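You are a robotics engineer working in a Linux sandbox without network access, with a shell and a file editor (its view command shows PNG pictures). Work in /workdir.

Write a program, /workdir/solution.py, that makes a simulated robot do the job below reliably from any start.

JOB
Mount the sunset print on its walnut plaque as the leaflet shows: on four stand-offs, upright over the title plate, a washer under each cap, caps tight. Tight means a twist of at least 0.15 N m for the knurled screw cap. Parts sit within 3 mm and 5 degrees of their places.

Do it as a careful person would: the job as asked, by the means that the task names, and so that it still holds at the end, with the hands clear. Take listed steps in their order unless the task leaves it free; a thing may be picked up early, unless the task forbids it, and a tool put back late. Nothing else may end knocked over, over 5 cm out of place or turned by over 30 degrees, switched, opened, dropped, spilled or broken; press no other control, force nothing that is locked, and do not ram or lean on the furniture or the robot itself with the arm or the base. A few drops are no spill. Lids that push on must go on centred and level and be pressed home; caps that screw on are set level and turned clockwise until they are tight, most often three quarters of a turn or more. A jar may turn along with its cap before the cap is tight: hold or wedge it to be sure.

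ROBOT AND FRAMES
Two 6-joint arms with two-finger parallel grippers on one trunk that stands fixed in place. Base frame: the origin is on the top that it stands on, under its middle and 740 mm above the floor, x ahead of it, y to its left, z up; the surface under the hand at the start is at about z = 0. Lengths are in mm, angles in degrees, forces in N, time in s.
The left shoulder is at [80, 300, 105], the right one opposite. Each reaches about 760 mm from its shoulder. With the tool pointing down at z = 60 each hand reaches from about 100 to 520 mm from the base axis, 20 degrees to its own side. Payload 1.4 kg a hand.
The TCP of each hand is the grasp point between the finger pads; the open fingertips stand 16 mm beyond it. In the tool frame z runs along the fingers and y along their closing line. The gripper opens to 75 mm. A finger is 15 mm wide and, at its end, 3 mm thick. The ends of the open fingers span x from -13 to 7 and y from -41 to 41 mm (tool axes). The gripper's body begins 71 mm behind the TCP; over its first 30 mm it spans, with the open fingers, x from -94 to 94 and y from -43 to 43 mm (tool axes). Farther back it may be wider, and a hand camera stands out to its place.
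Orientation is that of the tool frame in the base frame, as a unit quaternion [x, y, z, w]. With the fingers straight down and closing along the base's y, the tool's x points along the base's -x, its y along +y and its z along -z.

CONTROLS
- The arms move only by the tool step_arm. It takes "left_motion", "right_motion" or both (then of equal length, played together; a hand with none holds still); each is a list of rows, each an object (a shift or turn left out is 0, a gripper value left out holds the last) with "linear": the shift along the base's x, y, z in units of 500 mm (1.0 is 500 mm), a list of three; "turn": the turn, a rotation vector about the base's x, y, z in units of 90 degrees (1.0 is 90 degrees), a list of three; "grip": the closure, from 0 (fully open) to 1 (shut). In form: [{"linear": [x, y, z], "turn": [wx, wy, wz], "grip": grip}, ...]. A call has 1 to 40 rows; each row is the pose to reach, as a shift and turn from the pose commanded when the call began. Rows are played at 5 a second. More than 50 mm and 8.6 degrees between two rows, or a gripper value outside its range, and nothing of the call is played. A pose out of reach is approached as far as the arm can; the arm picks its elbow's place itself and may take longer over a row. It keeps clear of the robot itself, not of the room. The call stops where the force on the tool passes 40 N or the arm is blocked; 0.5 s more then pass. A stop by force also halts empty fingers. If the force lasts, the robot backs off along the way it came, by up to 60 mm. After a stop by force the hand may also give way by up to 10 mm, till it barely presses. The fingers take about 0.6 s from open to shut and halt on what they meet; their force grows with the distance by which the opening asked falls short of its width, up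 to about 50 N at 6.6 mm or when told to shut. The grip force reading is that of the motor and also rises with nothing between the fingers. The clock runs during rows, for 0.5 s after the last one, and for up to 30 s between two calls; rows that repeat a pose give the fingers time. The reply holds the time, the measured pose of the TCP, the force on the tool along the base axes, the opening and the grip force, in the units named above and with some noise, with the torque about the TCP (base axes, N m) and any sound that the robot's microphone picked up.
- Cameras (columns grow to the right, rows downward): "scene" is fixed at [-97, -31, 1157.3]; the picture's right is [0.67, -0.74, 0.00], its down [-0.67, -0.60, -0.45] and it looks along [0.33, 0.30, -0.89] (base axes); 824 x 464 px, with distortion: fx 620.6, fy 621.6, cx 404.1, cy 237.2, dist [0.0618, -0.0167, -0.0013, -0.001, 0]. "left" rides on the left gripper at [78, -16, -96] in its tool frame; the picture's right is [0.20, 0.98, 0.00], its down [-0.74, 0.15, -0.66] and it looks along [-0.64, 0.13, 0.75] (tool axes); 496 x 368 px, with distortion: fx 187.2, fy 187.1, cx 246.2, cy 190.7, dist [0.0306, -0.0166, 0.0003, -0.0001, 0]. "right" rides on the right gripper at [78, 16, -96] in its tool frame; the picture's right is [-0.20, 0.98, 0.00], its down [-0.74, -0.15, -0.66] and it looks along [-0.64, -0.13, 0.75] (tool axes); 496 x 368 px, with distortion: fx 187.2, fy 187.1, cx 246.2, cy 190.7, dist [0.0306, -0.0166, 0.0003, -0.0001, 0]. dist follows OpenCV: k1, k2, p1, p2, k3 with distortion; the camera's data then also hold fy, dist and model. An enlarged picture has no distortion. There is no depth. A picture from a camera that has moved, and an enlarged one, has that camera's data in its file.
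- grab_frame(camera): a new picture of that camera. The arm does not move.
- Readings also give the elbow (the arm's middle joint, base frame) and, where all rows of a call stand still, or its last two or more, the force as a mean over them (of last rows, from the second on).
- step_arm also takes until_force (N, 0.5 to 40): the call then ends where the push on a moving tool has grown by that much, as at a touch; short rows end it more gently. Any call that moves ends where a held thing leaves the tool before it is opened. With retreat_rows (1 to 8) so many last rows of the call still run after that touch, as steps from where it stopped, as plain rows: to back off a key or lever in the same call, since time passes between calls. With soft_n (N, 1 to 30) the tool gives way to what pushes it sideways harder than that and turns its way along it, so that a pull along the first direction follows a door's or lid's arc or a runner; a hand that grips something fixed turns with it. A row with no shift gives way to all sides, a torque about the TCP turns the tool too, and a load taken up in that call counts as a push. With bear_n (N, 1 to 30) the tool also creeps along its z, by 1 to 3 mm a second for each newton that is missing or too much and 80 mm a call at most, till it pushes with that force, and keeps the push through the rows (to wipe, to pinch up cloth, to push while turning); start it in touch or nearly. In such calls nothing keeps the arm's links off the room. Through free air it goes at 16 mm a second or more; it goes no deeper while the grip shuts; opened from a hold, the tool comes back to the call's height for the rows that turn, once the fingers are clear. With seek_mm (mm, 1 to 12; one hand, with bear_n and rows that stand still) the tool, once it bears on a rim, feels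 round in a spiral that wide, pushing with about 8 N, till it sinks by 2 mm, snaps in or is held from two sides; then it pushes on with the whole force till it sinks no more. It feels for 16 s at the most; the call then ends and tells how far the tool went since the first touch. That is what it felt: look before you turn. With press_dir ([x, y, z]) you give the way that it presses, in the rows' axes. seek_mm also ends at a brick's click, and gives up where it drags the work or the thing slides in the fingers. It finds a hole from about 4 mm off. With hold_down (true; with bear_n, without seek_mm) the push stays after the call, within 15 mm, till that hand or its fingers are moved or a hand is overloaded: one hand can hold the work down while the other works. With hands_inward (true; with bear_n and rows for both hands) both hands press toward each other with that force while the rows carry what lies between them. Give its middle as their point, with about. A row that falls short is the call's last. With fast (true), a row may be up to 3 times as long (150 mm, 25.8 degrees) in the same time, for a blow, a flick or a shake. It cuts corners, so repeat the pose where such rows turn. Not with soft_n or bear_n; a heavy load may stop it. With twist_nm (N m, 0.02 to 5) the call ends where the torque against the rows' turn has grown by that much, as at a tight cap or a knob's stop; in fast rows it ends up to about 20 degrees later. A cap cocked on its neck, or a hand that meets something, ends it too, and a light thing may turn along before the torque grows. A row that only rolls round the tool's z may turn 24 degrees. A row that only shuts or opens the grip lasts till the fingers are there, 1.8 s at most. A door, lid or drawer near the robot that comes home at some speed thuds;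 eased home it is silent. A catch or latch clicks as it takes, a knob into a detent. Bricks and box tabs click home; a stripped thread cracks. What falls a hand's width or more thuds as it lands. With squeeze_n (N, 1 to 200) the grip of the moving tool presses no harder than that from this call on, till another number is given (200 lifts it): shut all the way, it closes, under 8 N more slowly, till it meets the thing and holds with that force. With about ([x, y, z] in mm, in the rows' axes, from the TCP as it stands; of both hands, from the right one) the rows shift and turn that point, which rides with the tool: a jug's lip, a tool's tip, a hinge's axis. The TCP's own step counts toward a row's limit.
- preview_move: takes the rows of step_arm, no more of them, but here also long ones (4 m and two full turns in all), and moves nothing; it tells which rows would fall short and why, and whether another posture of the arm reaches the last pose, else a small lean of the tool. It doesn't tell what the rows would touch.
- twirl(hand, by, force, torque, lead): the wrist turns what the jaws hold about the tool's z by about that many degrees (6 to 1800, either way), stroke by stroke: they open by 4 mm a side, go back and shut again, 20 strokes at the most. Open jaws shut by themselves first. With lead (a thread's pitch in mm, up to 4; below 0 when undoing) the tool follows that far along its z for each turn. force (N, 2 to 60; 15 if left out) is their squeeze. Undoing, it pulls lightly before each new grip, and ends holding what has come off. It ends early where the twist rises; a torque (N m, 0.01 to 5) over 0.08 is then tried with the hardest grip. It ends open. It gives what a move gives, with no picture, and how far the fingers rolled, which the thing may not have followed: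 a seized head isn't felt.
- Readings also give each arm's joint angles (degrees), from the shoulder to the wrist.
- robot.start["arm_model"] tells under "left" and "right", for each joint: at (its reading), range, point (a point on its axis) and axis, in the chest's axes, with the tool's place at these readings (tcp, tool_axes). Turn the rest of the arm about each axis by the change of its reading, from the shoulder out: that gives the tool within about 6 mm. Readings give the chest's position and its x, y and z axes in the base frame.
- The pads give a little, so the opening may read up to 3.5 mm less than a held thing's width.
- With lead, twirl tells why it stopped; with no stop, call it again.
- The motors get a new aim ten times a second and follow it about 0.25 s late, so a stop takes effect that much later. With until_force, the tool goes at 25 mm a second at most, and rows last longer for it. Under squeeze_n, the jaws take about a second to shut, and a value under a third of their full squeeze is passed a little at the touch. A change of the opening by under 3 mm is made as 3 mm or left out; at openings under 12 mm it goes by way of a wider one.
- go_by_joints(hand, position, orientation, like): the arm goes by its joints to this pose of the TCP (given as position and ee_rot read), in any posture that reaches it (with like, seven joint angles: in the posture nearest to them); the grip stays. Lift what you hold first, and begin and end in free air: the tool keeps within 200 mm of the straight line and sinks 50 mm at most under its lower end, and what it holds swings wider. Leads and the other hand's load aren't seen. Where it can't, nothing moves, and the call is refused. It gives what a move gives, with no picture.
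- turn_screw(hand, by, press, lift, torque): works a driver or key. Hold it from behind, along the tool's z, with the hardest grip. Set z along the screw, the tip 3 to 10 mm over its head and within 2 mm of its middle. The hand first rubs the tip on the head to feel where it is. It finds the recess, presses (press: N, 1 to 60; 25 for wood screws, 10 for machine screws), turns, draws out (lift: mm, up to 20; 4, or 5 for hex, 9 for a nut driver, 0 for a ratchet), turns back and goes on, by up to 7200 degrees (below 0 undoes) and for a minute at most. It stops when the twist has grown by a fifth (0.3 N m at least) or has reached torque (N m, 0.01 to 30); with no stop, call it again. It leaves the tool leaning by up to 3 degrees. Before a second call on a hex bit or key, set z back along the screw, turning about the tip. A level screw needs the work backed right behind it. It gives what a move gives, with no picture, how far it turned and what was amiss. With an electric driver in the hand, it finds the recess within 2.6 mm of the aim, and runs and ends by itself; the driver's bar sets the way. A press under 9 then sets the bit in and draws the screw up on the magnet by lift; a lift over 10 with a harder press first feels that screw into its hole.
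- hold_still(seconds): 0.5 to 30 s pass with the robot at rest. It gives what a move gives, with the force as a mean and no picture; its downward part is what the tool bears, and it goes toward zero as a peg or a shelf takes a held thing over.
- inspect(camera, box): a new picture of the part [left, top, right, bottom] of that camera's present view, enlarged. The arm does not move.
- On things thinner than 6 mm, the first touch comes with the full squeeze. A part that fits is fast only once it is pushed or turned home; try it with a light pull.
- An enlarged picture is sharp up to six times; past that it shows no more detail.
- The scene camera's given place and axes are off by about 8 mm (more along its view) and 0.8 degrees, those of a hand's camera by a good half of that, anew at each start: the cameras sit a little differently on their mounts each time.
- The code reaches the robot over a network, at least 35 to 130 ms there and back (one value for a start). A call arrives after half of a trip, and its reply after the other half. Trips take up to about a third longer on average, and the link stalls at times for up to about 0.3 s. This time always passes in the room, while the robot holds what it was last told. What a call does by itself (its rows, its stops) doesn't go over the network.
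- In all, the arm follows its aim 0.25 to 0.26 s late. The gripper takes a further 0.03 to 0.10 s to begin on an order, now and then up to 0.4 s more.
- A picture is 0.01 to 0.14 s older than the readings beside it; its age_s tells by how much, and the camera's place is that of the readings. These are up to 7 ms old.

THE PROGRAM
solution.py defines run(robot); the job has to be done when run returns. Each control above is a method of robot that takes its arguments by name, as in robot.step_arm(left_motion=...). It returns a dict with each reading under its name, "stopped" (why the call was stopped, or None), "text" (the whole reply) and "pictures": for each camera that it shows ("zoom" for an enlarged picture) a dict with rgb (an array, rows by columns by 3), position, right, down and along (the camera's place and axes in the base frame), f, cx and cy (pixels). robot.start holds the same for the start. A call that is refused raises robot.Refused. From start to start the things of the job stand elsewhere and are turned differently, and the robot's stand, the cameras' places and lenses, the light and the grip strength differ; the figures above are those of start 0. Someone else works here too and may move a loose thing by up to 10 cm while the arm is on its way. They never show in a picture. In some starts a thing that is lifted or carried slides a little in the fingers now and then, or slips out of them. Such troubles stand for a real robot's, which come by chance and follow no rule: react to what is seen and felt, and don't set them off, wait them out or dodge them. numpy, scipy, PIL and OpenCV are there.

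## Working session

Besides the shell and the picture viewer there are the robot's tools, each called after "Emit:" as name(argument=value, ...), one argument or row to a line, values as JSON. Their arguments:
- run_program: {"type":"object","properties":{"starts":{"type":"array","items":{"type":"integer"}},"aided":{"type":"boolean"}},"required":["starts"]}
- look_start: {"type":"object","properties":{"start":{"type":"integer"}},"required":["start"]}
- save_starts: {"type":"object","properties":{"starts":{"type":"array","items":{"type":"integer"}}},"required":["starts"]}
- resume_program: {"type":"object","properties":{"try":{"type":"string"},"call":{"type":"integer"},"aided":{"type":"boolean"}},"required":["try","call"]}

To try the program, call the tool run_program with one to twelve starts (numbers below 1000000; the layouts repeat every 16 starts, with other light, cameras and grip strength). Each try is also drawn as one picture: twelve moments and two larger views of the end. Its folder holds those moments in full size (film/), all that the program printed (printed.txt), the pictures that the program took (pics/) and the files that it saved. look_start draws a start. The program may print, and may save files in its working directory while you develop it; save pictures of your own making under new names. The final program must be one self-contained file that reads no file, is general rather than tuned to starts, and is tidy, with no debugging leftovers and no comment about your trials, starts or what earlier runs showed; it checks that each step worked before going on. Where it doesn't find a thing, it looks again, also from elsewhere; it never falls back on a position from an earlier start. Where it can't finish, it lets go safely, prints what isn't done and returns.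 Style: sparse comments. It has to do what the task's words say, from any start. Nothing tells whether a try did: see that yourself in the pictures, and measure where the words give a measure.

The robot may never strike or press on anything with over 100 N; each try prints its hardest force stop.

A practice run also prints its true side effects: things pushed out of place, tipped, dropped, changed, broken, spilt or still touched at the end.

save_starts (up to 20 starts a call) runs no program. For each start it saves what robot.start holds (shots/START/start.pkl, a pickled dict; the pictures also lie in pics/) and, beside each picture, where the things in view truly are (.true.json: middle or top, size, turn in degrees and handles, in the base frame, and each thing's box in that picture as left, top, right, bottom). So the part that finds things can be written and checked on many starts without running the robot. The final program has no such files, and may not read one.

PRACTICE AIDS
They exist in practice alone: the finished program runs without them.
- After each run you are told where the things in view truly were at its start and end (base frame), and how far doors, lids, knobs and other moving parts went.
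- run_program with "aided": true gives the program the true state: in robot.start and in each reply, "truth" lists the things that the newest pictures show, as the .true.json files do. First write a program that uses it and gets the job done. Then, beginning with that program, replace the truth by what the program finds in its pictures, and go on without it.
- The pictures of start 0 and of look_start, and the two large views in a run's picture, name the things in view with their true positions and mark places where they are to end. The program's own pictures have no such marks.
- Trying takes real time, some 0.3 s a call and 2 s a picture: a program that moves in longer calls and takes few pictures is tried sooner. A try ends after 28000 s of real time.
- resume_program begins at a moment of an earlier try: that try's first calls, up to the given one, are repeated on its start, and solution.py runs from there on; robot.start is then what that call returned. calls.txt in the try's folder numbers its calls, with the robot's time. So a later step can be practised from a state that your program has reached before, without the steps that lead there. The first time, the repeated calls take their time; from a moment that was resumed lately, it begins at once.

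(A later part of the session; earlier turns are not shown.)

```bash
cd /workdir && cat src/arm.py src/caps.py
```

```text
VERBOSE = False  #D
class Setback(Exception):
    """A step went wrong in a way that another try may mend."""


class Stopped(Setback):
    """The robot ended a move early."""


class Blind(Setback):
    """No hand's camera can be taken to where it would see a thing."""


def stride(A, B):
    """The size of a step between two poses in mm, a turn counted like the shift that takes as long."""
    d = gap(A, B)
    return max(np.linalg.norm(d[:3]), 5.6 * np.linalg.norm(d[3:]))


def fewest_turns(J, off):
    """Joint turns that undo an error, by the joints whose jerks disturb least."""
    J, off, best = np.r_[J, np.diag([.25] * 5 + [.08])], np.r_[off, np.zeros(6)], []
    for used in map(np.array, list(itertools.product((0, 1), repeat=6))[1:]):
        turns = -np.linalg.lstsq(J * used, off, rcond=None)[0] * used
        jerks = np.log1p((.15 * np.linalg.norm(J, axis=0)) ** 2) @ used
        best.append((jerks + 2.5 * np.sum((off + J @ turns) ** 2), np.clip(turns, -4, 4)))
    return min(best, key=lambda b: b[0])[1]


class Arm:
    """One arm. Joint angles are as read; poses are true ones, as far as the belief knows the arm's errors."""
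    SOFT, FRICTION = vec(.7, .7, .7, 3., 3., 3.), vec(.45, .2, .2, .55, .55, .75)
    LOCAL = np.r_[[1.2] * 3, [.3] * 3]

    def __init__(self, robot, side, belief):
        self.robot, self.side, self.belief = robot, side, belief
        self.chain = Chain(side, robot.start['arm_model'][side], robot.start['chest position'][2])
        self.trim, self.kick, self.gain, self.hold = np.zeros((2, 6)), np.zeros((2, 6)), np.ones(3), None
        # base shift, joint offsets, camera shift and turn, backlash, what remains near the present posture
        self.at = belief.add(np.r_[np.zeros(15), [.1] * 6, np.zeros(6)],
                             np.r_[[25.] * 3, 1., 1., 1., 4., 3., 3., [6.] * 3, [.5] * 3, [.05] * 6, self.LOCAL])
        self.aim = self.q = self.angles(robot.start)
        self.note(robot.start)
        home = self.chain.fk(self.q)
        self.mount = inv(home) @ View(robot.start['pictures'][side]).T
        belief.learn(lambda x: gap(self.tool(x=x), home)[:3], self.at, doubt(4., 0.)[:3, :3])
        self.wide = self.close = self.make_view(robot.start['pictures'][side])

    def angles(self, reply):
        """The joint angles, refined by the position, which is read more finely."""
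        q = self.chain.angles(reply[self.side + '_joint angles'])
        p = self.chain.fk(q)[:3, 3]
        J = np.stack([(self.chain.fk(q + d * 1e-3)[:3, 3] - p) * 1e3 for d in np.eye(6)], 1)
        return q + np.linalg.solve(J.T @ J + 9 * np.eye(6), J.T @ (reply[self.side + '_position'] - p))

    def note(self, reply):
        q = self.angles(reply)
        self.belief.fade(self.at[21:], .985 * self.near(q), self.LOCAL)
        self.q, self.joints = q, list(reply[self.side + '_joint angles'])
        self.width, self.squeeze = reply[self.side + '_width'], reply[self.side + '_grip_force']
        self.torque = vec(*reply[self.side + '_ft_torque'])
        self.force = vec(*reply[self.side + '_wrist_force'])  #D
        low, high = self.lags(q)
        self.slack = np.clip(1.3 * (2 * (self.aim - q) - low - high) / (high - low), -1, 1)

    def near(self, q):
        return math.exp(-(np.abs(q - self.q).max() / 50) ** 2)

    def lags(self, q):
        """By how much the joints trail their aims on their ways down and up, from weight and friction."""
        F = np.array(self.chain.frames(q))
        axes = F[range(6), :3, (2, 1, 1, 1, 2, 0)]

        def torque(p, weight, joints=6):
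            return weight / 1000 * np.cross(axes, p - F[:6, :3, 3])[:, 2] * (np.arange(6) < joints)

        own = torque(F[2, :3, 3], 8.8, 2) + torque(F[3, :3, 3], 7.4, 3) + torque(app(F[6], (-30., 0., -105.)), 9.8)
        load = torque(app(F[6], self.hold.held()[:3, 3]), self.hold.weight) if self.hold else 0.
        friction = self.FRICTION + .25 * self.SOFT * np.abs(own + load)
        return self.SOFT * (load + .06 * own) + np.outer((-1, 1), friction) + self.trim

    def tool(self, q=None, slack=0., x=None, local=1.):
        e = (self.belief.x if x is None else x)[self.at]
        if q is None:
            q, slack = self.q, self.slack
        return moved(shifted(self.chain.fk(q + e[3:9] - e[15:21] * slack), e[:3]), local * e[21:])

    def pose(self, x=None):
        return self.tool(x=x)

    def lens(self, x=None):
        """The camera's pose in the tool frame."""
        return moved(self.mount, (self.belief.x if x is None else x)[self.at][9:15])

    def solve(self, T):
        e = self.belief.x[self.at]
        q = self.chain.ik(shifted(moved(T, -e[21:]), -e[:3]))
        return None if q is None else q - e[3:9]

    def make_view(self, pic):
        view = View(pic, self.gain)
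        view.source, view.q, view.slack, view.width = self, self.q, self.slack, self.width
        self.gain = view.gain
        self.place(view)
        return view.covered(self.hulls() + self.load())

    def hulls(self):
        return [app(self.tool(), hull) for hull in hand_hulls(self.width)]

    def load(self):
        return [app(self.tool(), self.hold.points())] if self.hold else []

    def camera(self, view, x=None):
        return self.tool(view.q, view.slack, x, self.near(view.q)) @ self.lens(x)

    def shake(self, view):
        """How far (mm, degrees) the camera may have been from there."""
        return self.LOCAL * math.sqrt(1.02 - self.near(view.q) ** 2)

    def place(self, view):
        view.T = self.camera(view)

    def find_fingers(self, views):
        """Learns from the fingers' outline where the camera sits on the hand."""
        bare = [v.bare() for v in views]
        for v in bare:
            v.T = self.mount
        along = self.mount[:3, 2]
        fit = max((track(bare, finger_model, np.eye(4), doubt(6., .3), (14, 8, 4, 2, 2), pose(p=d * along))
                   for d in (-7, 0, 7)), key=Fit.hits)
        tip = vec(3., 0., 12.)
        seen = app(inv(self.mount) @ fit.T, tip)
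        if fit.share() > .55 and fit.spread(tip) < 1.5:
            self.belief.learn(lambda x: app(self.lens(x), seen) - tip, self.at, np.eye(3) * .7 ** 2)

    def call(self, name, **args):
        reply = getattr(self.robot, name)(**args)
        self.note(reply)
        return reply

    def play(self, aims, grip=None, **options):
        """Plays joint aims as rows."""
        fk, rows, last = self.chain.fk, [], self.aim
        for aim in aims:
            aim = np.clip(aim, self.chain.lo + .1, self.chain.hi - .1)
            n = int(stride(fk(aim), fk(last)) / (138 if options.get('fast') else 46)) + 1
            rows += [last + (aim - last) * (i + 1) / n for i in range(n)]
            last = aim
        for i in range(0, len(rows), 40):
            part = rows[i:i + 40]
            steps = [gap(fk(aim), fk(self.aim)) for aim in part]
            motion = [{'linear': (d[:3] / 500).tolist(), 'turn': (d[3:] / 90).tolist()} for d in steps]
            if grip is not None:
                motion = [dict(row, grip=1 - grip / 75) for row in motion]
            self.aim = part[-1]
            reply = self.call('step_arm', **{self.side + '_motion': motion}, **options)
            if reply['stopped']:
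                self.aim = self.q
                raise Stopped(reply['stopped'])
            if 'out of reach' in reply['text']:
                short = np.abs(self.aim - self.q).max()
                self.settle()
                if short > 8:
                    raise Setback('a pose is out of reach')

    def settle(self):
        """Makes the commanded pose, from which rows count, the present one."""
        q = self.q
        T = self.chain.fk(q)
        with contextlib.suppress(self.robot.Refused):
            reply = self.robot.go_by_joints(hand=self.side, position=T[:3, 3].tolist(), like=self.joints,
                                            orientation=Rot.from_matrix(T[:3, :3]).as_quat().tolist())
            self.aim = q
            self.note(reply)

    def follow(self, path, pace=34., **options):
        """Goes through these joint angles, aiming ahead by what friction holds back."""
        if any(q is None for q in path):
            raise Setback('a pose is out of reach')
        points = np.array([self.q, *path])
        tools = [self.chain.fk(q) for q in points]
        lengths = [max(stride(a, b), 4 * np.abs(p - q).max(), 1e-3)
                   for a, b, p, q in zip(tools, tools[1:], points, points[1:])]
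        marks = np.r_[0, np.cumsum(lengths)]
        left, stops = min(1.5, pace), [marks[-1]]
        while stops[0] > 1.3 * left:
            stops.insert(0, stops[0] - left)
            left = min(3 * left, pace)
        stops = np.union1d(stops, [m for m, d in zip(marks[1:], lengths) if d > 20])
        last, aims = self.q, []
        low, high = self.lags(last)
        side = (self.aim - last - low) / (high - low)
        for s in stops:
            q = vec(*(np.interp(s, marks, column) for column in points.T))
            side = np.where((np.ptp(points, axis=0) > .15) & (q != last), q > last, np.clip(side, 0, 1))
            low, high = self.lags(q)
            aims.append(q + low + side * (high - low))
            last = q
        self.play(aims + aims[-1:], **options)
        for j in np.nonzero((np.abs(points[-1] - points[-2]) > 1.5) & (np.abs(self.q - last) < .7) & (self.hold is None))[0]:
            self.trim[int(side[j]), j] += .1 * (last - self.q)[j]

    def straight(self, T, start=None):
        """Joint angles along a straight line to this pose, or None."""
        start = self.tool() if start is None else start
        n = int(stride(T, start) / 12) + 1
        path = [self.solve(moved(start, gap(T, start) * (i + 1) / n)) for i in range(n)]
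        return None if min(map(self.chain.room, path)) < -1.5 else path

    def slide(self, T, pace=12., within=None):
        """Goes straight to a pose, and corrects until it is within so many mm."""
        path = self.straight(T)
        if path is None:
            raise Setback('a pose is out of reach')
        self.follow(path, pace)
        self.kick = np.zeros((2, 6))
        for _ in range(5 * (within is not None)):
            turns = path[-1] - self.q
            if np.linalg.norm(gap(T, self.tool())[:3]) < within or np.abs(turns).max() < .2:
                break
            self.adjust(turns * (np.abs(turns) >= .2))

    def over(self, T, height):
        """The pose so far above this one. Near its own base the hand also has to give way outward."""
        out, across = (T[:3, 3] - self.chain.base) * (1, 1, 0), T[:3, 1]
        way = unit(out) - across * (across @ unit(out))
        return shifted(T, height * (UP + .7 * way * soft(np.linalg.norm(out), 140., 100.)))

    def rise(self, height, pace=12.):
        """Goes up as far as it can, swinging the fingers outward where the wrist needs that."""
        path = [leaning(self, self.over(self.tool(), h), 0.) for h in np.arange(height, 0., -9.)[::-1]]
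        least = min(0., own_gap(self, [self.q], self.width)[0] - 1)
        if path := list(itertools.takewhile(lambda q: q is not None and own_gap(self, [q], self.width)[0] > least, path)):
            self.follow(path, pace)

    def jog(self, *goals):
        """Turns some joints a little, step after step; the others are left to their friction."""
        aims, q = [self.aim], self.q
        for goal in goals:
            low, high = self.lags(goal) + self.kick
            aim = np.where(goal == q, aims[-1], goal + np.where(goal > q, high, low))
            # with the wrist nearly folded, a sudden step would upset its other joints
            rows = 1 + int(np.abs(aim - aims[-1]).max() * min(6., abs(math.tan(math.radians(q[4])))) / 2)
            aims, q = [*aims, *np.linspace(aims[-1], aim, rows + 1)[1:], aim, aim], goal
        self.play(aims[1:])

    def adjust(self, turns, back=np.zeros(6)):
        """Turns joints, some after a step back, and learns by how much they fall short."""
        goal = self.q + turns
        self.jog(*[self.q + back] * int(back.any()), goal)
        for j in np.nonzero(turns)[0]:
            side = int(turns[j] > back[j])
            self.kick[side, j] = np.clip(self.kick[side, j] + .45 * (goal - self.q)[j], -1, 1)

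    def misses(self, points, goals, turns=0.):
        """By how much (x, y) points of the tool would miss their goals if the shoulder alone took them down, and their heights."""
        at, on = (app(self.tool(self.q + turns + d, self.slack), points) for d in (0., .01 * np.eye(6)[1]))
        off, way = at - goals, on - at
        return off - way * off[:, 2:] / way[:, 2:] * (1, 1, 0)

    def line_up(self, points, goals, height, within, over=2.5):
        """Brings points of the tool over their goals. Joints move in jerks, so as few as will do are tried until it fits."""
        scale = vec(within, within, over)
        for n in range(30):
            off = self.misses(points, goals)
            left = (off - height * UP) / scale
            if np.linalg.norm(left, axis=1).max() < 1 + n / 30:
                return
            J = np.stack([(self.misses(points, goals, .01 * d) - off) * 100 for d in np.eye(6)], -1)
            rise, J = J[:, 2].mean(0), (J / scale[:, None]).reshape(-1, 6) / math.sqrt(len(off))
            turns = fewest_turns(J, left.ravel() / math.sqrt(len(off)))
            back = np.where(np.abs(rise) > .5, np.sign(rise), -np.sign(self.slack + 1e-6))
            start = self.q  #D
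            self.adjust(turns, .6 * back * (turns != 0) * (np.abs(turns) < .35))
            if VERBOSE: print('      up', n, off.round(1).tolist(), turns, self.q - start)  #D
        print('    line_up gave up', off)  #D

    def dip(self, point, z, free=np.inf):
        """Takes a point of the tool to this height by the shoulder alone, which does not make it skid where it touches.

        Above the height free, only friction can have held it back."""
        shoulder = np.eye(6)[1]
        for _ in range(3):
            at, on = (app(self.tool(self.q + d * shoulder, self.slack), point)[2] for d in (0., 1.))
            self.jog(goal := self.q + shoulder * (z - at) / (on - at))
            if app(self.tool(), point)[2] < free:
                break
            self.kick[1, 1] += .45 * (goal - self.q)[1]

    def grip(self, width, rows=2, **options):
        self.play([self.aim] * rows, grip=width, **options)

    def widen(self, width):
        """Opens the fingers in small steps, so that they push what they meet and do not strike it."""
        steps = np.arange(width, self.width + 3., -3.3)[::-1]
        self.call('step_arm', **{self.side + '_motion': [{'grip': 1 - w / 75} for w in (*steps, width)]})

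    def picture(self, name, **args):
        """A picture taken at rest."""
        for _ in range(3):
            pic, = getattr(self.robot, name)(camera=self.side, **args)['pictures'].values()
            if stride(View(pic).T, self.chain.fk(self.q) @ self.mount) < 1.2:
                break
            self.call('hold_still', seconds=.5)
        return self.make_view(pic)

    def look(self):
        self.wide = self.picture('grab_frame')
        return self.wide

    def zoom(self, point, span):
        """An enlarged picture, span mm wide at this point."""
        self.close = self.picture('inspect', box=self.wide.box(app(inv(self.tool() @ self.lens()), point), span))
        return self.close


class Caps(Hardware):
    """Sets the caps on the studs and screws them down."""
    ENTERED, START, HOME, THREAD, FIRM = 2.4, 52.6, 49., 1340., .36

    def __init__(self, scene, washers):
        super().__init__(scene, CAP)
        self.washers, self.turned, self.first, self.stalls, self.tried = washers, 0., None, 0, []

    def step(self):
        if self.washers.done():
            return super().step()
        self.washers.step()
        return False

    def recover(self):
        (super() if self.washers.done() else self.washers).recover()

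    def approach(self, arm, k, yaw):
        """Also looks whether the washer is still there; if not, it has to be seen to first."""
        super().approach(arm, k, yaw)
        face = np.concatenate([r * circle(24) for r in (5.5, 7., 8.5)]) + (*self.scene.stud(k)[:2], self.scene.stack[k])
        px = arm.close.project(face)
        black = is_black(sample(arm.close.img, px[None])[0])[arm.close.clear(px)]
        print('  washer', len(black), black.sum() / max(1, len(black)))  #D
        if len(black) > 25 and black.mean() < .4:
            self.washers.placed = [k]
            raise Setback('a washer has left its stud')

    def release(self, arm, k):
        self.turned, self.first, self.stalls, self.tried = 0., None, 0, []
        self.scene.stack[k] = self.START - CAP.height / 2
        super().release(arm, k)

    def around(self, k, yaw, lean=0., z=51.5):
        R = down(yaw, lean)
        return pose(R, vec(*self.scene.stud(k)[:2], z) - R @ PAD)

    def arc(self, arm, k, lean):
        """The longest run of yaws, clockwise, through which this arm can turn the cap."""
        self.scene.furnish(arm, self.scene.stud(k), idle=False)
        best, run, roll = [], [], None
        for yaw in range(720, 0, -10):
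            T = self.around(k, yaw, lean)
            if self.scene.strain(arm, [T], OPEN, 4.) > 1.2:
                run = []
                continue
            roll, last = arm.solve(T)[5], roll
            run = (run if run and abs(roll - last) < 40 else []) + [yaw]
            best = max(best, run, key=len)
        spare = max(0, len(best) - 21) // 2
        return best[spare:spare + 21]

    def swing(self, arm, k, lean, start, end, z, pace, **options):
        """Turns the hand about the stud."""
        yaws = np.linspace(start, end, int(abs(end - start) / 2.5) + 2)
        arm.follow([arm.solve(self.around(k, yaw, lean, z)) for yaw in yaws], pace, **options)

    def stroke(self, arm, k, lean, start, end):
        """Grips the cap, turns it and goes back: fast with a grip that would slip, near the end slowly. Tells whether it is tight."""
        slow = self.turned + start - end > self.THREAD - 250
        arm.grip(0., 5, squeeze_n=200 if slow else 35)
        if abs(arm.width + 1 - 2 * CAP.radius) > 3:
            raise Setback('the fingers missed the cap')
        try:
            self.swing(arm, k, lean, start, end, 50., 34. if slow else 85., twist_nm=.2, fast=not slow)
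            resisted = arm.torque[2] > .2
        except Stopped:
            resisted = True
        turned = (start - facing(arm.tool()) + 30) % 360 - 30
        print(f'  stroke {slow} {resisted} w {arm.width:.1f} turned {turned:.0f} of {self.turned:.0f}', arm.aim - arm.q, arm.force, arm.torque, app(arm.tool(), PAD) - self.scene.stud(k))  #D
        self.turned += turned
        tight = resisted and arm.width > CAP.radius and self.withstands(arm, k, lean, start - turned)
        arm.grip(OPEN, 3)
        if resisted:
            arm.settle()
        self.swing(arm, k, lean, start - turned, start, 51.5, 85., fast=True)
        return tight

    def withstands(self, arm, k, lean, yaw):
        """Twists on in small steps with the hardest grip, till the wrist bears well over the twist that is asked or the fingers slip."""
        arm.grip(0., 2, squeeze_n=200)
        most, self.stalls = 0., self.stalls + 1
        for ahead in range(2, 21, 2):
            arm.follow([arm.solve(self.around(k, yaw - ahead, lean, 50.))])
            print(f'   twist {ahead} {wrap(yaw - facing(arm.tool())):.1f} {arm.torque[2]:.2f}')  #D
            most = max(most, arm.torque[2])
            if most > self.FIRM or ahead > 5 and arm.torque[2] < max(.13, most - .08):
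                break
        return most > max(.23, self.FIRM - .04 * self.stalls)

    def level(self, arm, k):
        z = self.height(k, self.scene.sight(arm, k), self.START - 3.6 * min(1., self.turned / self.THREAD), (.6, .6, 3.))
        self.first = self.first or z
        return z

    def check(self, k):
        """Turns the cap until it is tight and has come down."""
        scene = self.scene
        ways = [(arm, lean, self.arc(arm, k, lean)) for arm in scene.arms for lean in (0., 12., -12.)]
        arm, lean, yaws = max(ways, key=lambda w: min(len(w[2]), 15) - abs(w[1]) / 3 - 2 * (w[0] in scene.parked) - 4 * self.tried.count(w[:2]))
        self.tried.append((arm, lean))
        print('tighten', k, arm.side, lean, yaws[:1], len(yaws))  #D
        if len(yaws) < 4:
            raise Setback('there is no room to turn a cap')
        scene.park(scene.other(arm))
        scene.travel(arm, leaning(arm, self.around(k, yaws[0], lean, 85.)), OPEN)
        seen = self.level(arm, k)
        for z in (66., 51.5):
            arm.slide(self.around(k, yaws[0], lean, z), 6., within=1.5)
        if self.level(arm, k) is None and seen is None:
            self.missing(arm, k, SEAT[2] + WASHER.height)
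        for n in itertools.count(1):
            if self.turned > 2 * self.THREAD or n > 40:
                raise Setback('a cap does not get tight')
            tight = self.stroke(arm, k, lean, yaws[0], yaws[-1])
            if tight or n % 4 == 0:
                z = self.level(arm, k)
                if tight and z and (z < self.first - 2 or z < self.HOME + 1.5):
                    break
            arm.slide(self.around(k, yaws[0], lean), within=2.)
        if z < self.HOME - 1.5 and self.turned > 1.4 * self.THREAD:
            print('Not done: one cap has no washer under it.')
        scene.stack[k] = self.HOME + CAP.height / 2
        arm.rise(30.)
```

```bash
cd /workdir && cat src/scene.py src/job.py
```

```text
class Overhead:
    """The fixed camera."""

    def __init__(self, robot, belief, arms):
        self.robot, self.belief, self.arms = robot, belief, arms
        self.at = belief.add(np.zeros(6), np.r_[[9.] * 3, [.8] * 3])
        self.given = View(robot.start['pictures']['scene'])

    def camera(self, view=None, x=None):
        return moved(self.given.T, (self.belief.x if x is None else x)[self.at])

    def shake(self, view):
        return np.r_[[.1] * 3, [.005] * 3]

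    def place(self, view):
        view.T = self.camera()

    def picture(self, name, **args):
        pic, = getattr(self.robot, name)(camera='scene', **args)['pictures'].values()
        view = View(pic, self.given.gain)
        view.source = self
        self.place(view)
        return view.covered([hull for arm in self.arms for hull in arm_hulls(arm, arm.q, arm.width)])

    def look(self):
        return self.picture('grab_frame')

    def zoom(self, point, span):
        return self.picture('inspect', box=self.given.box(app(inv(self.camera()), point), span))


class Part:
    """A small part as last seen: its middle, and how often and how well it has shown as each kind."""

    def __init__(self, middle):
        self.middle, self.axis, self.votes, self.weight = middle, UP, {}, 0.
        self.examined = False

    @property
    def kind(self):
        return max(self.votes, key=self.votes.get)

    def post(self):
        leans = abs(self.axis[2]) < .97
        return *self.middle[:2], 11. + 3 * leans, self.middle[2] + max(self.kind.height / 2, 11 * leans)


class Scene:
    """Both arms, and what they have seen."""

    def __init__(self, robot):
        self.robot, self.belief, self.room = robot, Belief(), Room()
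        self.left, self.right = self.arms = [Arm(robot, side, self.belief) for side in ('left', 'right')]
        self.overhead = Overhead(robot, self.belief, self.arms)
        self.plaque = Thing(self.belief, self.plaque_model, self.plaque_pattern, 0., PLAQUE[2])
        self.board = Thing(self.belief, board_model, board_pattern, 0., BOARD[2])
        self.print = Thing(self.belief, print_model, print_pattern, PRINT[2], PRINT[2])
        self.things = [self.plaque, self.board, self.print]
        self.stack, self.mounted, self.rest, self.stray = [PLAQUE[2]] * 4, False, None, None
        self.parts, self.views, self.parked = [], {arm: [arm.wide] for arm in self.arms}, set()
        self.searches = 0
        self.chart()

    def plaque_model(self, eye, view):
        return plaque_model(eye, view, self.stack, self.mounted)

    def plaque_pattern(self, P):
        return plaque_pattern(P, self.mounted)

    def other(self, arm):
        return self.right if arm is self.left else self.left

    def holder(self):
        return next((arm for arm in self.arms if arm.hold), None)

    def stud(self, k):
        return app(self.plaque.pose(), STUDS[k])

    def pins(self):
        return app(self.board.pose(), [(x, y, 0.) for x in (-78, -26, 26, 78) for y in (-58, 58)])

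    def stacks(self):
        """The posts that the parts on the studs make."""
        return [(*self.stud(k)[:2], 11., z) for k, z in enumerate(self.stack) if z > PLAQUE[2]]

    def furnish(self, arm=None, spare=None, idle=True):
        """Tells the room what stands in it, but for what stands at the spare place."""
        blocks, posts = [], [(*a.chain.base[:2], 50., 450.) for a in self.arms if a is not arm]
        if self.plaque.known:
            blocks.append((self.plaque.pose(), PLAQUE, -1.))
            posts += [(*self.stud(k)[:2], 3., STUDS[k, 2]) for k in range(4)] + self.stacks()
        if self.mounted:
            blocks.append((self.plaque.pose() @ pose(p=SEAT), PRINT - UP, -1.))
        if self.board.known:
            blocks.append((self.board.pose(), BOARD, -1.))
            posts += [(*p[:2], 3., 21.) for p in self.pins()]
        if self.rest is not None:
            blocks.append((self.rest, REST + (3., 3., 0.), -1.))
        if self.print.known and self.print in self.things:
            blocks.append((self.print.pose(), PRINT, -1.))
        if self.stray is not None:
            level = pose(rz(heading(self.stray[:3, 0])), (*self.stray[:2, 3], 0.))
            blocks.append((level, vec(*PRINT[:2], app(self.stray, SHEET)[:, 2].max()), -1.))
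        posts += [part.post() for part in self.parts]
        other = self.other(arm)
        self.room.balls = arm_balls(other, other.q, other.hold) if arm and idle else []
        self.room.blocks = blocks
        self.room.posts = [p for p in posts if spare is None or math.dist(p[:2], spare[:2]) > 5]

    def hand_room(self, arm, berth=0.):
        """Furnishes the room for a hand that may touch the print, and keeps this berth from the stand-offs."""
        self.furnish(arm, idle=False)
        self.room.blocks = [block for block in self.room.blocks if block[1][0] != PRINT[0]]
        self.room.posts += [(x, y, r + berth, z + berth / 2) for x, y, r, z in self.stacks()]

    def chart(self):
        self.furnish()
        self.room.chart([view for views in self.views.values() for view in views])

    def support(self, p):
        """The height of what lies under this point."""
        self.furnish()
        return max([size[2] for T, size, _ in self.room.blocks if within(app(inv(T), p), size)], default=0.)

    def strain(self, arm, tools, width, least=1.):
        """A cost for coming near to joint limits and things in these poses; infinite if they can't be taken."""
        path = []
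        for T in tools:
            path.append(arm.solve(T))
            if arm.chain.room(path[-1]) < 3:
                return np.inf
        room, clear = min(map(arm.chain.room, path)), self.room.clearance(arm, path, width).min()
        return np.inf if clear < least else (max(0., 9 - room) / 5) ** 2 + (max(0., 7 - clear) / 4) ** 2

    def travel(self, arm, goal, width=None):
        width = arm.width if width is None else width
        self.furnish(arm)
        path = None if goal is None else self.room.route(arm, arm.q, goal, max(width, arm.width))
        if path is None:
            raise Setback('no clear path')
        self.parked.discard(arm)
        arm.follow(path, **({} if arm.hold else {'grip': width}))
        if np.abs(arm.q - goal).max() > 4:
            print('  astray', arm.q - goal)  #D
            arm.settle()
            arm.follow([goal])

    def park(self, arm):
        """Folds the arm away to its own side."""
        away = -arm.chain.sign
        for bearing in (75., 50., 25., 0.) * (arm not in self.parked):
            goal = vec(bearing * away, -10., 98., 80., 0., 60. * away)
            self.furnish(arm)
            if self.room.clearance(arm, [goal], arm.width, arm.hold)[0] > 20 * (bearing > 0):
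                self.travel(arm, goal)
                self.parked.add(arm)
                break

    def survey(self, arm, bearings=(5, -25, -55, 0, 32, 60), reach=330):
        """Sweeps the hand's camera over the table, from the middle outward as far as the wall allows."""
        away, views = -arm.chain.sign, []
        for bearing in bearings:
            if bearing:
                bearing *= away
                goal = leaning(arm, pose(down(bearing - 90 * away, -25), rz(bearing) @ vec(reach, 0, 40) + arm.chain.base))
                self.furnish(arm)
                width = arm.width if arm.hold else 0.
                if goal is None or self.room.clearance(arm, [goal], width, arm.hold)[0] < 12:
                    continue
                self.travel(arm, goal, width)
                views.append(arm.look())
            if bearing * away >= 0 and len(views) > 1:
                self.take_in(arm, views)
        self.take_in(arm, views)
        self.list_parts(views)
        self.chart()
        return views

    def search(self, arms=None):
        """Surveys the table again, each time from other places."""
        self.searches += 1
        print('search', self.searches)  #D
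        aside, reach = ((0, 330), (12, 270), (-12, 390))[self.searches % 3]
        for arm in self.arms:
            self.lift(arm)
        views = []
        for arm in arms or self.arms:
            self.park(self.other(arm))
            views += self.survey(arm, [bearing + aside for bearing in (5, -25, -55, 32, 60)], reach)
        return views

    def vantage(self, arms, points, distance):
        """A new place from which a hand's camera looks down on these points, best from this far: cost, arm and joint angles."""
        best = np.inf, None, None
        for arm in arms:
            other, view, eye = self.other(arm), arm.wide.bare(), (arm.tool() @ arm.lens())[:3, 3]
            hulls = arm_hulls(other, other.q, other.width) if other.hold else []
            self.furnish(arm, idle=other.hold)
            for far, above, lean in itertools.product((1., .8, 1.3, 1.7, 2.2), (19., 30.), range(-80, 41, 15)):
                spot = app(arm.lens(), far * distance * rx(above) @ UP)
                own = 4 * abs(math.log(far)) + ((lean + 41 - above) / 32) ** 2 + above / 30 + .7 * (arm in self.parked)
                for yaw in range(0, 360, 20) if own < best[0] else ():
                    T = pose(down(yaw, lean), points.mean(0)) @ pose(p=-spot)
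                    q, view.T = arm.solve(T), T @ arm.lens()
                    if arm.chain.room(q) > 6:
                        cost = own + np.abs(q - arm.q).max() / 150 + 3 * math.exp(-(math.dist(view.T[:3, 3], eye) / 70) ** 2)
                        if cost < best[0] and self.room.clearance(arm, [q], arm.width)[0] > 15:
                            shown = view.covered(hulls + [app(T, hull) for hull in hand_hulls(arm.width)]).clear(view.project(points))
                            best = min(best, (cost + 6 * (1 - shown.mean()), arm, q), key=lambda b: b[0])
        return best

    def regard(self, arms, points, distance):
        """Takes a hand to such a place, and gives its arm."""
        _, arm, goal = self.vantage(arms, points, distance)
        if arm is None:
            raise Blind('there is no place to look from')
        print('  regard', arm.side, f'{_:.1f}', ((arm.tool(goal) @ arm.lens())[:3, 3] - points.mean(0)).round())  #D
        if not self.other(arm).hold:
            self.park(self.other(arm))
        self.travel(arm, goal)
        return arm

    def find_plaque(self, arm):
        if not self.plaque.find([self.overhead.look(), arm.wide]):
            self.search([a for a in self.arms if not isinstance(a.hold, Sheet)])

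    def sight(self, arm, k):
        """Learns where the hand stands to this stud. Gives a close picture of the stud."""
        before = self.stud(k)
        self.belief.loosen(self.plaque.at, NUDGE)
        wide, close = arm.look(), arm.zoom(before - 6 * UP, 90)
        fit = self.follow(self.plaque, wide, close)
        print('    plaque', fit and (round(fit.share(), 2), int(fit.hits())), self.stud(k) - before, self.belief.x[arm.at[21:]])  #D
        if fit is None:
            arm.robot.stash('lost', wide, plaque=self.plaque.pose(), stack=list(self.stack), mounted=self.mounted)  #D
            self.find_plaque(arm)
        if fit is None or np.linalg.norm(self.stud(k) - before) > 8:
            raise Setback('the plaque is not where it was')
        arm.place(close)
        return close

    def lift(self, arm):
        """Takes a hand that is down among the things out of them."""
        if arm not in self.parked and arm.tool()[2, 3] < 70:
            if not arm.hold and arm.width > 16:
                arm.grip(max(arm.width, OPEN), 3)
            arm.rise(35.)

    def recover(self):
        """Lifts the hands clear after a setback, and looks for a part that has left the fingers."""
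        for arm in self.arms:
            lost = isinstance(arm.hold, Hold) and arm.width < arm.hold.kind.radius
            if lost:
                arm.hold = None
            self.lift(arm)
            if lost:
                self.search([arm])

    def take_in(self, arm, views):
        fresh = [view for view in views if view not in self.views[arm]]
        if len(self.views[arm]) == 1:
            arm.find_fingers(self.views[arm] + views)
        self.views[arm] += fresh
        for thing in self.things:
            if thing.known:
                for view in sorted(fresh, key=thing.shown, reverse=True):
                    self.follow(thing, view)
            elif fresh:
                thing.find(views)
        self.chart()

    def follow(self, thing, view, close=None):
        """Learns from a picture where a thing lies, also if it has been moved. Gives the fit or None."""
        view.source.place(view)
        fit = thing.watch(view, close)
        if fit is None and thing.shown(view) > 45:
            before = thing.pose()  #D
            thing.find([view])
            print('  sought anew', thing.top, gap(thing.pose(), before))  #D
            return thing.watch(view, close, .42 if close else .55)
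        return fit

    def list_parts(self, views):
        """Adds the loose parts that these pictures show."""
        for view in views:
            view.source.place(view)
            view = view.covered([np.r_[r * circle(8) + (x, y, PLAQUE[2]), r * circle(8) + (x, y, z)]
                                 for x, y, r, z in self.stacks()])
            for kind, px, score, weight, _ in discs(view):
                top = view.on_plane(px, 17.)
                middle = view.on_plane(px, self.ground(kind, top) + kind.height) - UP * kind.height / 2
                on_base = any(within(middle - arm.chain.base, vec(45., 105.)) for arm in self.arms)
                if score < .7 or on_base or middle[0] > self.room.front(middle[1]) + 10:
                    continue
                part = next((p for p in self.parts if np.linalg.norm((p.middle - middle)[:2]) < 15), None)
                if part is None:
                    self.parts.append(part := Part(middle))
                part.votes[kind] = part.votes.get(kind, 0.) + score ** 4 * math.sqrt(weight)
                if weight * score > part.weight:
                    part.middle, part.weight = middle, weight * score
        self.parts = [part for part in self.parts if max(part.votes.values()) > .2]

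    def ground(self, kind, p):
        """The height at which a part would stand here."""
        pinned = kind is WASHER and self.board.known and np.linalg.norm((self.pins() - p)[:, :2], axis=1).min() < 9
        return 17. if pinned else self.support(p)

    def resting(self, p):
        """Tells how high the middle of a part lies here, by its kind and axis: on a pin, on what is under it, or leaning."""
        upright = {kind: self.ground(kind, p) for kind in (BARREL, WASHER, CAP)}
        lowest = min(self.support(p + 5 * d) for d in circle(6))
        return lambda kind, axis: (upright[kind] if abs(axis[2]) > .95 else lowest) + kind.level(axis)


class Survey:
    """Finds the plaque, the print, the board and the small parts."""

    def __init__(self, scene):
        self.scene, self.todo = scene, list(scene.arms)

    def step(self):
        scene = self.scene
        if self.todo:
            scene.survey(self.todo[0])
            scene.park(self.todo.pop(0))
            return False
        if not (scene.plaque.known and scene.print.known):
            scene.search()
            raise Setback('the plaque or the print is not to be seen')
        scene.rest = shifted(scene.print.pose(), -PRINT[2] * UP)
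        view = scene.overhead.look()
        for thing in sorted(scene.things, key=lambda thing: -thing.known * thing.shown(view)):
            if thing.known:
                thing.watch(view)
                print('  overhead', thing.top, scene.belief.x[thing.at])  #D
        print('  parts', [(p.kind.name[0], *p.middle[:2].round().astype(int).tolist(), round(float(max(p.votes.values())), 1)) for p in scene.parts], 'wall', scene.room.wall)  #D
        return True

    def recover(self):
        self.scene.recover()

    def give_up(self):
        pass


def carry_out(stage, setbacks=10):
    """Runs a stage to its end. Gives the last setback if it cannot be finished."""
    trouble, last = False, 'too many tries'
    for _ in range(60):
        try:
            if trouble:
                trouble = False
                stage.recover()
            stage.scene.robot.checkpoint(type(stage).__name__, STATE)  #D
            if stage.step():
                return None
        except (Setback, stage.scene.robot.Refused) as why:
            trouble, last, setbacks = True, why, setbacks - 1
            print('SETBACK', why, traceback.extract_tb(why.__traceback__)[1:][-3:] and [f.name for f in traceback.extract_tb(why.__traceback__)[1:]])  #D
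            if setbacks < 0:
                break
    return last


def finish(scene, stages):
    global STATE  #D
    STATE = scene, stages  #D
    while stages and not (why := carry_out(stages[0][1])):
        stages.pop(0)
        if len(stages) < UNTIL: return  #D
    if stages:
        print(f'Not done: {", ".join(name for name, _ in stages)} ({why}).')
        with contextlib.suppress(Setback, scene.robot.Refused):
            stages[0][1].recover()
        with contextlib.suppress(Setback, scene.robot.Refused):
            stages[0][1].give_up()
    for arm in scene.arms:
        with contextlib.suppress(Setback, scene.robot.Refused):
            scene.lift(arm)
            scene.park(arm)


def run(robot):
    scene = Scene(robot)
    washers = Hardware(scene, WASHER)
    finish(scene, [('finding the parts', Survey(scene)), ('the stand-offs', Hardware(scene, BARREL)),
                   ('the print', Mounting(scene)), ('the washers', washers), ('the caps', Caps(scene, washers))])
```

```bash
cd /workdir && cat src/room.py src/things.py
```

```text
FIST = vec((-5., 0., -5., 35.), (-40., 0., -70., 72.), (-44., 0., -150., 45.), (70., 0., -108., 40.))
MOTOR = vec(80., 0., 60.)


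@functools.cache
def hand_points(sign, width):
    """Balls (x, y, z, radius) that stand for the camera, the wrist and the hand, in the tool frame."""
    side = 16. * sign
    out = [(76, side, -114, 18), (80, side, -100, 16), (-44, 0, -125, 35), (-44, 0, -166, 36)]
    out += [(x, side * (x + 20) / 100, -122, 9) for x in (5, 25, 45)]
    out += [(x, y, z, 14) for x in (-79, -56, -33, -10) for y in (-31, 0, 31) for z in (-80, -92)]
    for z, far, thick in ((16, -5, 2.5), (8, -14.5, 3), (0, -20, 4.2), (-15, -30, 6.5), (-30, -40, 12), (-45, -50, 18),
                          (-62, -62, 26)):
        out += [(x, s * (width / 2 + y), z, 0) for x in np.linspace(far, 7 - .06 * z, 3 if z > -20 else 5)
                for y in (0, thick) for s in (-1, 1)]
    return vec(*out)


@functools.cache
def hand_faces(width):
    return [ConvexHull(hull).equations for hull in hand_hulls(width)]


def carried(F, points):
    return points[:, :3] @ F[:, 6, :3, :3].transpose(0, 2, 1) + F[:, 6, None, :3, 3]


def hand_balls(arm, width, hold=None):
    hand = hand_points(arm.chain.sign, round(width))
    return np.r_[hand, np.pad(hold.points(), ((0, 0), (0, 1)))] if hold else hand


def own_gap(arm, path, width, hold=None):
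    """How far the hand keeps from its own arm: truly, and as the robot judges it, which goes by the readings."""
    def off(P, a, b):
        s = np.clip(((P - a) * (b - a)).sum(-1) / ((b - a) ** 2).sum(-1), 0, 1)
        return np.linalg.norm(P - a - s[..., None] * (b - a), axis=-1)

    gaps = []
    for hand, errors, margin in ((hand_balls(arm, width, hold), arm.belief.x[arm.at][3:9], 0.), (hand_balls(arm, width), 0., 8.)):
        F = np.array([arm.chain.frames(q + errors) for q in path])
        P, (base, shoulder, elbow, wrist) = carried(F, hand), np.moveaxis(F[:, :4, None, :3, 3], 1, 0)
        d = np.minimum(off(P, shoulder, elbow) - 47 - margin, off(P, base - 105 * UP, base - 30 * UP) - 45) - hand[:, 3]
        gaps += [d.min(1), off(P[:, :2], wrist, elbow + 60 * F[:, 2, None, :3, 2]).min(1) - 52]
    return np.min(gaps, 0)


def arm_points(arm, path, width, hold=None):
    """For each of these joint angles: balls on the hand and forearm, and the tool's pose."""
    hand, errors = hand_balls(arm, width, hold), arm.belief.x[arm.at]
    F = np.array([arm.chain.frames(q + errors[3:9]) for q in path])
    F[..., :3, 3] += errors[:3]
    elbow, wrist = np.moveaxis(F[:, 2:4, None, :3, 3], 1, 0)
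    motor = wrist + F[:, 3, None, :3, :3] @ MOTOR
    P = np.concatenate([carried(F, hand), motor, wrist + (elbow - wrist) * np.linspace(0, .75, 4)[:, None]], 1)
    return np.dstack([P, np.broadcast_to(np.r_[hand[:, 3], 43, 44, 38, 38, 38], P.shape[:2])]), F[:, 6]


def arm_balls(arm, q, hold=None):
    """A few balls round the forearm, the hand and what it holds."""
    balls = np.r_[FIST, np.pad(hold.points(), ((0, 0), (0, 1)), constant_values=10.)] if hold else FIST
    return np.r_[arm_points(arm, [q], arm.width)[0][0, -5:], np.c_[app(arm.tool(q), balls[:, :3]), balls[:, 3]]]


def arm_hulls(arm, q, width):
    """Convex sets of points round the links, the hand and the camera."""
    errors, tool = arm.belief.x[arm.at], arm.tool(q)
    frames = [shifted(F, errors[:3]) for F in arm.chain.frames(q + errors[3:9])]
    joints = [F[:3, 3] for F in frames]
    wrist, lens = app(tool, (-44., 0., -120.)), (tool @ arm.lens())[:3, 3]
    links = [(joints[0] - 80 * UP, joints[1], 48), (*joints[1:3], 48), (*joints[2:4], 46), (joints[3], joints[4], 42),
             (joints[4], app(frames[3], MOTOR), 38), (joints[4], wrist, 36), (wrist, lens, 12), (lens, lens, 24)]
    ball = unit(vec(*(d for d in itertools.product((-1, 0, 1), repeat=3) if any(d))))
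    return [app(tool, hull) for hull in hand_hulls(width)] + [np.r_[a + r * ball, b + r * ball] for a, b, r in links]


class Room:
    """What the arms must keep clear of."""
    TRUNK, CLUTTER = (0., 0., 48., 900.), 32.

    def __init__(self):
        self.grid, self.explained = Map(8), False
        self.blocks, self.posts, self.balls = [], [], []

    def chart(self, views):
        """Where the top is bare, where things stand on it, and where it ends at the wall and the leaflets."""
        grid, bare = self.grid, 0
        for view in views:
            view.source.place(view)
            c, weight = grid.seen(view, 0.)
            bare = bare + np.array([weight * is_table(c), weight])
        x, y = grid.xy[..., 0], grid.xy[..., 1]
        bare = ndimage.binary_opening((bare[0] > .3 * bare[1]) & (bare[1] > .002), np.ones((2, 2)))
        self.wall = y[0][bare[(x[:, 0] > 80) & (x[:, 0] < 640)].sum(0) > 6].max()
        for T, size, _ in self.blocks:
            self.explained |= within(app(inv(T), np.dstack([grid.xy, 0 * x])), size, 30)
        for px, py, r, top in self.posts:
            self.explained |= np.hypot(x - px, y - py) < r + 18 + top / 3 * (top < 100)
        bare |= self.explained
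        tall = ndimage.binary_opening(~bare, np.ones((9, 9)), border_value=1) & (x > 400) & (y < self.wall - 30)
        self.fronts = ndimage.minimum_filter1d(np.where(tall, x, 720.).min(0), 5)
        self.open = ndimage.distance_transform_edt(bare | ~ndimage.binary_opening(~bare, np.ones((2, 2)))) * grid.step - 8

    def front(self, y):
        return np.interp(y, self.grid.xy[0, :, 1], self.fronts)

    def distance(self, P):
        """How far each ball is from the nearest thing; tall things count as 12 mm nearer."""
        x, y, z, r = np.moveaxis(P, -1, 0)
        d = np.minimum(self.wall - y, (self.front(y) + z / 2 - x) * .89) - 12
        d = np.minimum(d, np.maximum(self.grid.read(self.open, P), z - self.CLUTTER))
        for T, size, low in self.blocks:
            out = np.abs(app(inv(T), P[..., :3])[..., :2]) - size[:2]
            out = np.concatenate([out, np.maximum(z - size[2], low - z)[..., None]], -1)
            d = np.minimum(d, np.linalg.norm(np.maximum(out, 0), axis=-1) + np.minimum(out.max(-1), 0))
        for px, py, radius, top in [self.TRUNK, *self.posts]:
            side, over = np.hypot(x - px, y - py) - radius - 12 * (top > 100), z - top
            d = np.minimum(d, np.hypot(np.maximum(side, 0), np.maximum(over, 0)) + np.minimum(np.maximum(side, over), 0))
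        for *centre, radius in self.balls:
            d = np.minimum(d, np.linalg.norm(P[..., :3] - centre, axis=-1) - radius - 12)
        return d - r

    def clearance(self, arm, path, width, hold=None):
        """The least distance kept at each of these joint angles. Only the fingers may come down to the table."""
        P, tools = arm_points(arm, path, width, hold)
        d = np.minimum(self.distance(P), np.where(P[..., 3] > 0, P[..., 2] - P[..., 3], 8 * P[..., 2] + 8))
        d = np.minimum(d.min(1), own_gap(arm, path, width, hold))
        pins = vec(*((x, y, top - low) for x, y, r, top in self.posts if r < 5 for low in (2, 9, 16)))
        if len(pins):
            pins = (pins - tools[:, None, :3, 3]) @ tools[:, :3, :3]
            for faces in hand_faces(round(width)) + ([ConvexHull(hold.points()).equations] if hold else []):
                d = np.minimum(d, (pins @ faces[:, :3].T + faces[:, 3]).max(2).min(1) - 3)
        return d

    def passes(self, arm, path, width, margin):
        """Whether a path in the joints keeps the margin, or near its ends what they keep."""
        dense = np.concatenate([np.linspace(a, b, int(np.abs(a - b).max() / 2) + 2) for a, b in zip(path, path[1:])])
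        d = self.clearance(arm, dense, width, arm.hold)
        tips = np.array([arm.chain.fk(q)[:3, 3] for q in dense])
        need = [min(d[i], margin) - 1 + .15 * np.linalg.norm(tips - tips[i], axis=1) for i in (0, -1)]
        return d[-1] > 0 and (d >= np.minimum(np.minimum(*need), margin)).all()

    def route(self, arm, start, goal, width, margin=12.):
        """A clear path in the joints, or None."""
        def raised(q, by):
            return [q for q in [leaning(arm, shifted(arm.tool(q), by * UP))] if q is not None]

        def tucked(q):
            return [vec(q[0], 8., 84., 78., .5 * q[4], q[5])]

        choices = [([], []), (raised(start, 45), []), ([], raised(goal, 45)), (raised(start, 45), raised(goal, 45)),
                   (raised(start, 90), raised(goal, 90))]
        choices += [(a + tucked(start), tucked(goal) + b) for a, b in choices[3:]]
        for a, b in choices:
            if self.passes(arm, [start, *a, *b, goal], width, margin):
                return [*a, *b, goal]
        path = self.explore(arm, start, goal, width, margin)
        for i in range(len(path) - 2, 0, -1):
            if self.passes(arm, [path[i - 1], path[i + 1]], width, margin):
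                del path[i]
        return path[1:] or None

    def explore(self, arm, start, goal, width, margin):
        """Grows random paths from both ends till two of them meet."""
        rng, trees = np.random.default_rng(0), ([[start]], [[goal]])
        for n in range(1200 if self.clearance(arm, [goal], width, arm.hold)[0] > 0 else 0):
            via = start + (goal - start) * rng.random(6) + rng.normal(0, 1, 6) * (20, 18, 25, 25, 30, 30) - (0, 10, 15, 0, 0, 0)
            own, other = (min(trees[(n + k) % 2], key=lambda path: np.linalg.norm(path[-1] - via)) for k in (0, 1))
            via = own[-1] + (via - own[-1]) * min(1., 45 / np.linalg.norm(via - own[-1]))
            if arm.chain.room(via) > 2 and self.clearance(arm, [via], width, arm.hold)[0] > margin + 3:
                if self.passes(arm, [own[-1], via], width, margin):
                    trees[n % 2].append(own + [via])
                    if self.passes(arm, [via, other[-1]], width, margin):
                        return (own + [via] + other[::-1])[::-1 if n % 2 else 1]
        return []


def leaning(arm, T, room=2.5):
    """Joint angles for this pose, the fingers swung outward as far as that takes."""
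    across = np.cross(unit((T[:3, 3] - arm.chain.base) * [1, 1, 0]), UP)
    for lean in range(0, 49, 4):
        q = arm.solve(pose(rotv(lean * across) @ T[:3, :3], T[:3, 3]))
        if arm.chain.room(q) > room:
            return q
    return None


def warmth(c):
    return (c[..., 0] - c[..., 1]) / (c[..., 0] + c[..., 1] + 8.)


def light(c):
    return np.log(c.mean(-1) + 10.)


def tint(c):
    """Redness, blueness and brightness of a colour, each against the table's."""
    r, g, b = np.moveaxis(np.log((c + 4.) / (TABLE + 4.).astype(np.float32)), -1, 0)
    return r - g, b - g, g


def is_table(c):
    red, blue, lit = tint(c)
    return soft(red, .12, .06) * soft(red, -.25, -.15) * soft(blue, .2, .12) * soft(blue, -.22, -.12) * soft(lit, .55, .4)


def is_walnut(c):
    red, blue, lit = tint(c)
    return soft(red, .24, .3) * soft(red, .62, .54) * soft(blue, -.19, -.11) * soft(blue, .25, .16) * soft(lit, .25, .05)


def is_pine(c):
    red, blue, lit = tint(c)
    return soft(red, .2, .3) * soft(red, .62, .54) * soft(blue, -.06, -.14) * soft(lit, -.35, -.15)


def is_hills(c):
    red, blue, _ = tint(c)
    return soft(red, .25, .35) * soft(blue, .17, .28)


def is_sky(c):
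    red, blue, lit = tint(c)
    return np.maximum(soft(np.maximum(red, lit - .15), .15, .25) * soft(blue, -.04, -.13) * soft(lit, -.1, .1), .7 * soft(lit, .45, .6))


def is_steel(c):
    red, blue, lit = tint(c)
    return soft(red, .05, .11) * soft(red, .4, .32) * soft(blue, -.13, -.06) * soft(blue, .45, .35) * soft(lit, -.55, -.3)


def is_black(c):
    red, blue, lit = tint(c)
    return soft(lit, -.2, -.45) * soft(red, .42, .34) * soft(blue, -.1, 0.) * soft(red, .06, .12)


def differ(a, b):
    return soft(np.linalg.norm(np.log((a + 10.) / (b + 10.)), axis=-1), .06, .25)


def walnut_edge(a, b):
    return soft(warmth(a) - warmth(b), .05, .15) * soft(warmth(b), .03, -.02) * soft(warmth(a), .03, .1)


def foot_edge(a, b):
    return soft(warmth(a) - warmth(b), .04, .12) * soft(warmth(b), .06, .01) * soft(warmth(a), .03, .1)


def title_edge(a, b):
    yellow = tint(b)[1] - tint(a)[1]
    return (soft(light(a) - light(b), .15, .45) * soft(warmth(b), .03, .1)
            * soft(np.maximum(yellow / 2, (light(a) - light(b)) / 4 - .05), .05, .2))


def stud_edge(a, b):
    return soft(warmth(b) - warmth(a), .02, .1) * soft(warmth(b), .05, .1) * soft(light(a) - light(b), -.3, .2)


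def proud_edge(a, b):
    return differ(a, b) * soft(np.linalg.norm(np.subtract(tint(a)[:2], np.reshape((.2, .12), (2, 1, 1))), axis=0), .35, .2)


def pine_edge(a, b):
    return soft(warmth(a) - warmth(b), .04, .12) * soft(warmth(b), .05, 0.) * soft(light(a) - light(b), -.2, .1)


def print_edge(a, b):
    inner = np.maximum(is_hills(a), is_sky(a))
    return inner * differ(a, b) * soft(inner - np.maximum(is_hills(b), is_sky(b)), .1, .5)


def bore_edge(a, b):
    return differ(a, b) * np.maximum(is_hills(b), is_sky(b))


def finger_edge(a, b):
    return soft(light(b) - light(a), .1, .35) * soft(a.max(-1), 105, 80) * soft(np.abs(tint(a)[0] - .2), .2, .12)


PLAQUE, BOARD, PRINT = vec(121.92, 91.44, 20.), vec(105., 85., 8.), vec(101.6, 63.5, 41.)
STUDS = corners(86.36, 48.26, 50.3, 8.7)
HOLES = corners(86.36, 48.26, 0.)
REST, SEAT, NUDGE = vec(60., 40., 40.), vec(0., 8.7, 40.), vec(.3, .3, .1)


def slab(eye, size, top_test, r=0.):
    out = []
    for (a, b), (c, d) in zip(sides(corners(*(size - r))), sides(corners(*size[:2], 0.))):
        facing = unit(np.cross(b - a, UP)) @ unit(eye - (a + b) / 2)
        if facing < .15:
            out.append(line(a, b, top_test, 4, 3, r=r, sigma=.3 if facing < 0 else 1.2))
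        else:
            out.append(line(c, d, foot_edge, 8, 6, sigma=.8))
    return out


def stud_edges(eye, top, low, test):
    foot, toward = vec(*top[:2], low), circle(16) @ unit((eye - top) * [1, 1, 0])
    out = [line(foot, top, test, 1.5, 2., r=2.9), line(top, foot, test, 1.5, 2., r=2.9),
           ring(top, 2.1, test, 16).only(toward < -.7)]
    return out + [ring(foot, 2.9, test, 16).only(toward > .3)] * int(low == PLAQUE[2])


def plaque_model(eye, view, stack, mounted):
    """stack: the height up to which each stud is hidden. The print has too much play on the studs to count."""
    out = slab(eye, PLAQUE, walnut_edge, 3.) + [line(a, b, title_edge, 3, 2) for a, b in sides(corners(40., 9., 20.3, -74.7))]
    if mounted:
        out = [e.only(~within(e.P + (eye - e.P) * (SEAT[2] - e.P[:, 2:]) / (eye[2] - e.P[:, 2:]) - SEAT, PRINT, 3)) for e in out]
    for top, z in zip(STUDS, stack):
        if z < 45:
            out += stud_edges(eye, top, z, proud_edge if mounted else stud_edge)
        for kind, middle in ((WASHER, 41.5), (CAP, 49.)):
            if z == middle + kind.height / 2:
                middle = vec(*top[:2], middle)
                out += [Edges(e.P + middle, e.D, e.test, e.r, .6) for e in kind.model(eye - middle, view) if e.test is not flank_edge]
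    return out


def board_model(eye, view):
    return slab(eye, BOARD, pine_edge)


def print_model(eye, view):
    rim = [line(a, b, print_edge, 4, 3) for a, b in sides(corners(*PRINT[:2], 0.))]
    return rim + [ring(c, 4., bore_edge, 12, sigma=.5) for c in HOLES
                  if view and view.f[0] * (eye - c)[2] > .9 * (eye - c) @ (eye - c)]


def finger_model(eye, view):
    """The outline of both fingers in the tool frame."""
    out, half = [], view.width / 2
    for s in (-1, 1):
        outer = [(7 - .06 * z, s * (half + t), z) for z, t in ((11, 2.65), (-15, 6.3), (-21, 8.6), (-40, 15.8))]
        runs = [(a, b, vec(0, s, 0), 1.5) for a, b in zip(outer, outer[1:])]
        runs.append(((4.6, s * (half + .9), 16), (4.6, s * (half + 1.7), 16), UP, .25))
        if half > 30:
            far = [(x, s * (half + .45), z) for x, z in ((-14.6, 8), (-26, -8), (-35.6, -24))]
            runs += [(a, b, vec(0, -s, 0), 1.5) for a, b in zip(far, far[1:])]
            runs.append(((-4, s * (half + .45), 16.4), (1, s * (half + .45), 16.4), vec(0, -s, 0), 1.))
        for a, b, outward, step in runs:
            if np.cross(np.subtract(b, a), eye - a) @ outward < 0:
                a, b = b, a
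            out.append(line(a, b, finger_edge, step, sigma=.4))
    return out


def hand_hulls(width):
    """Convex pieces of the gripper in the tool frame."""
    out = [np.r_[corners(49., 46., -64.), corners(49., 46., -100.)] - (45., 0, 0)]
    for s in (-1, 1):
        cuts = [[(x, s * (width / 2 + y), z) for x in span for y in (0, t)]
                for z, span, t in ((16.5, (-7, 6), 2.7), (-15, (-31, 8), 6.5), (-66, (-66, 13), 27))]
        out += [vec(*cuts[0], *cuts[1]), vec(*cuts[1], *cuts[2])]
    return out
```

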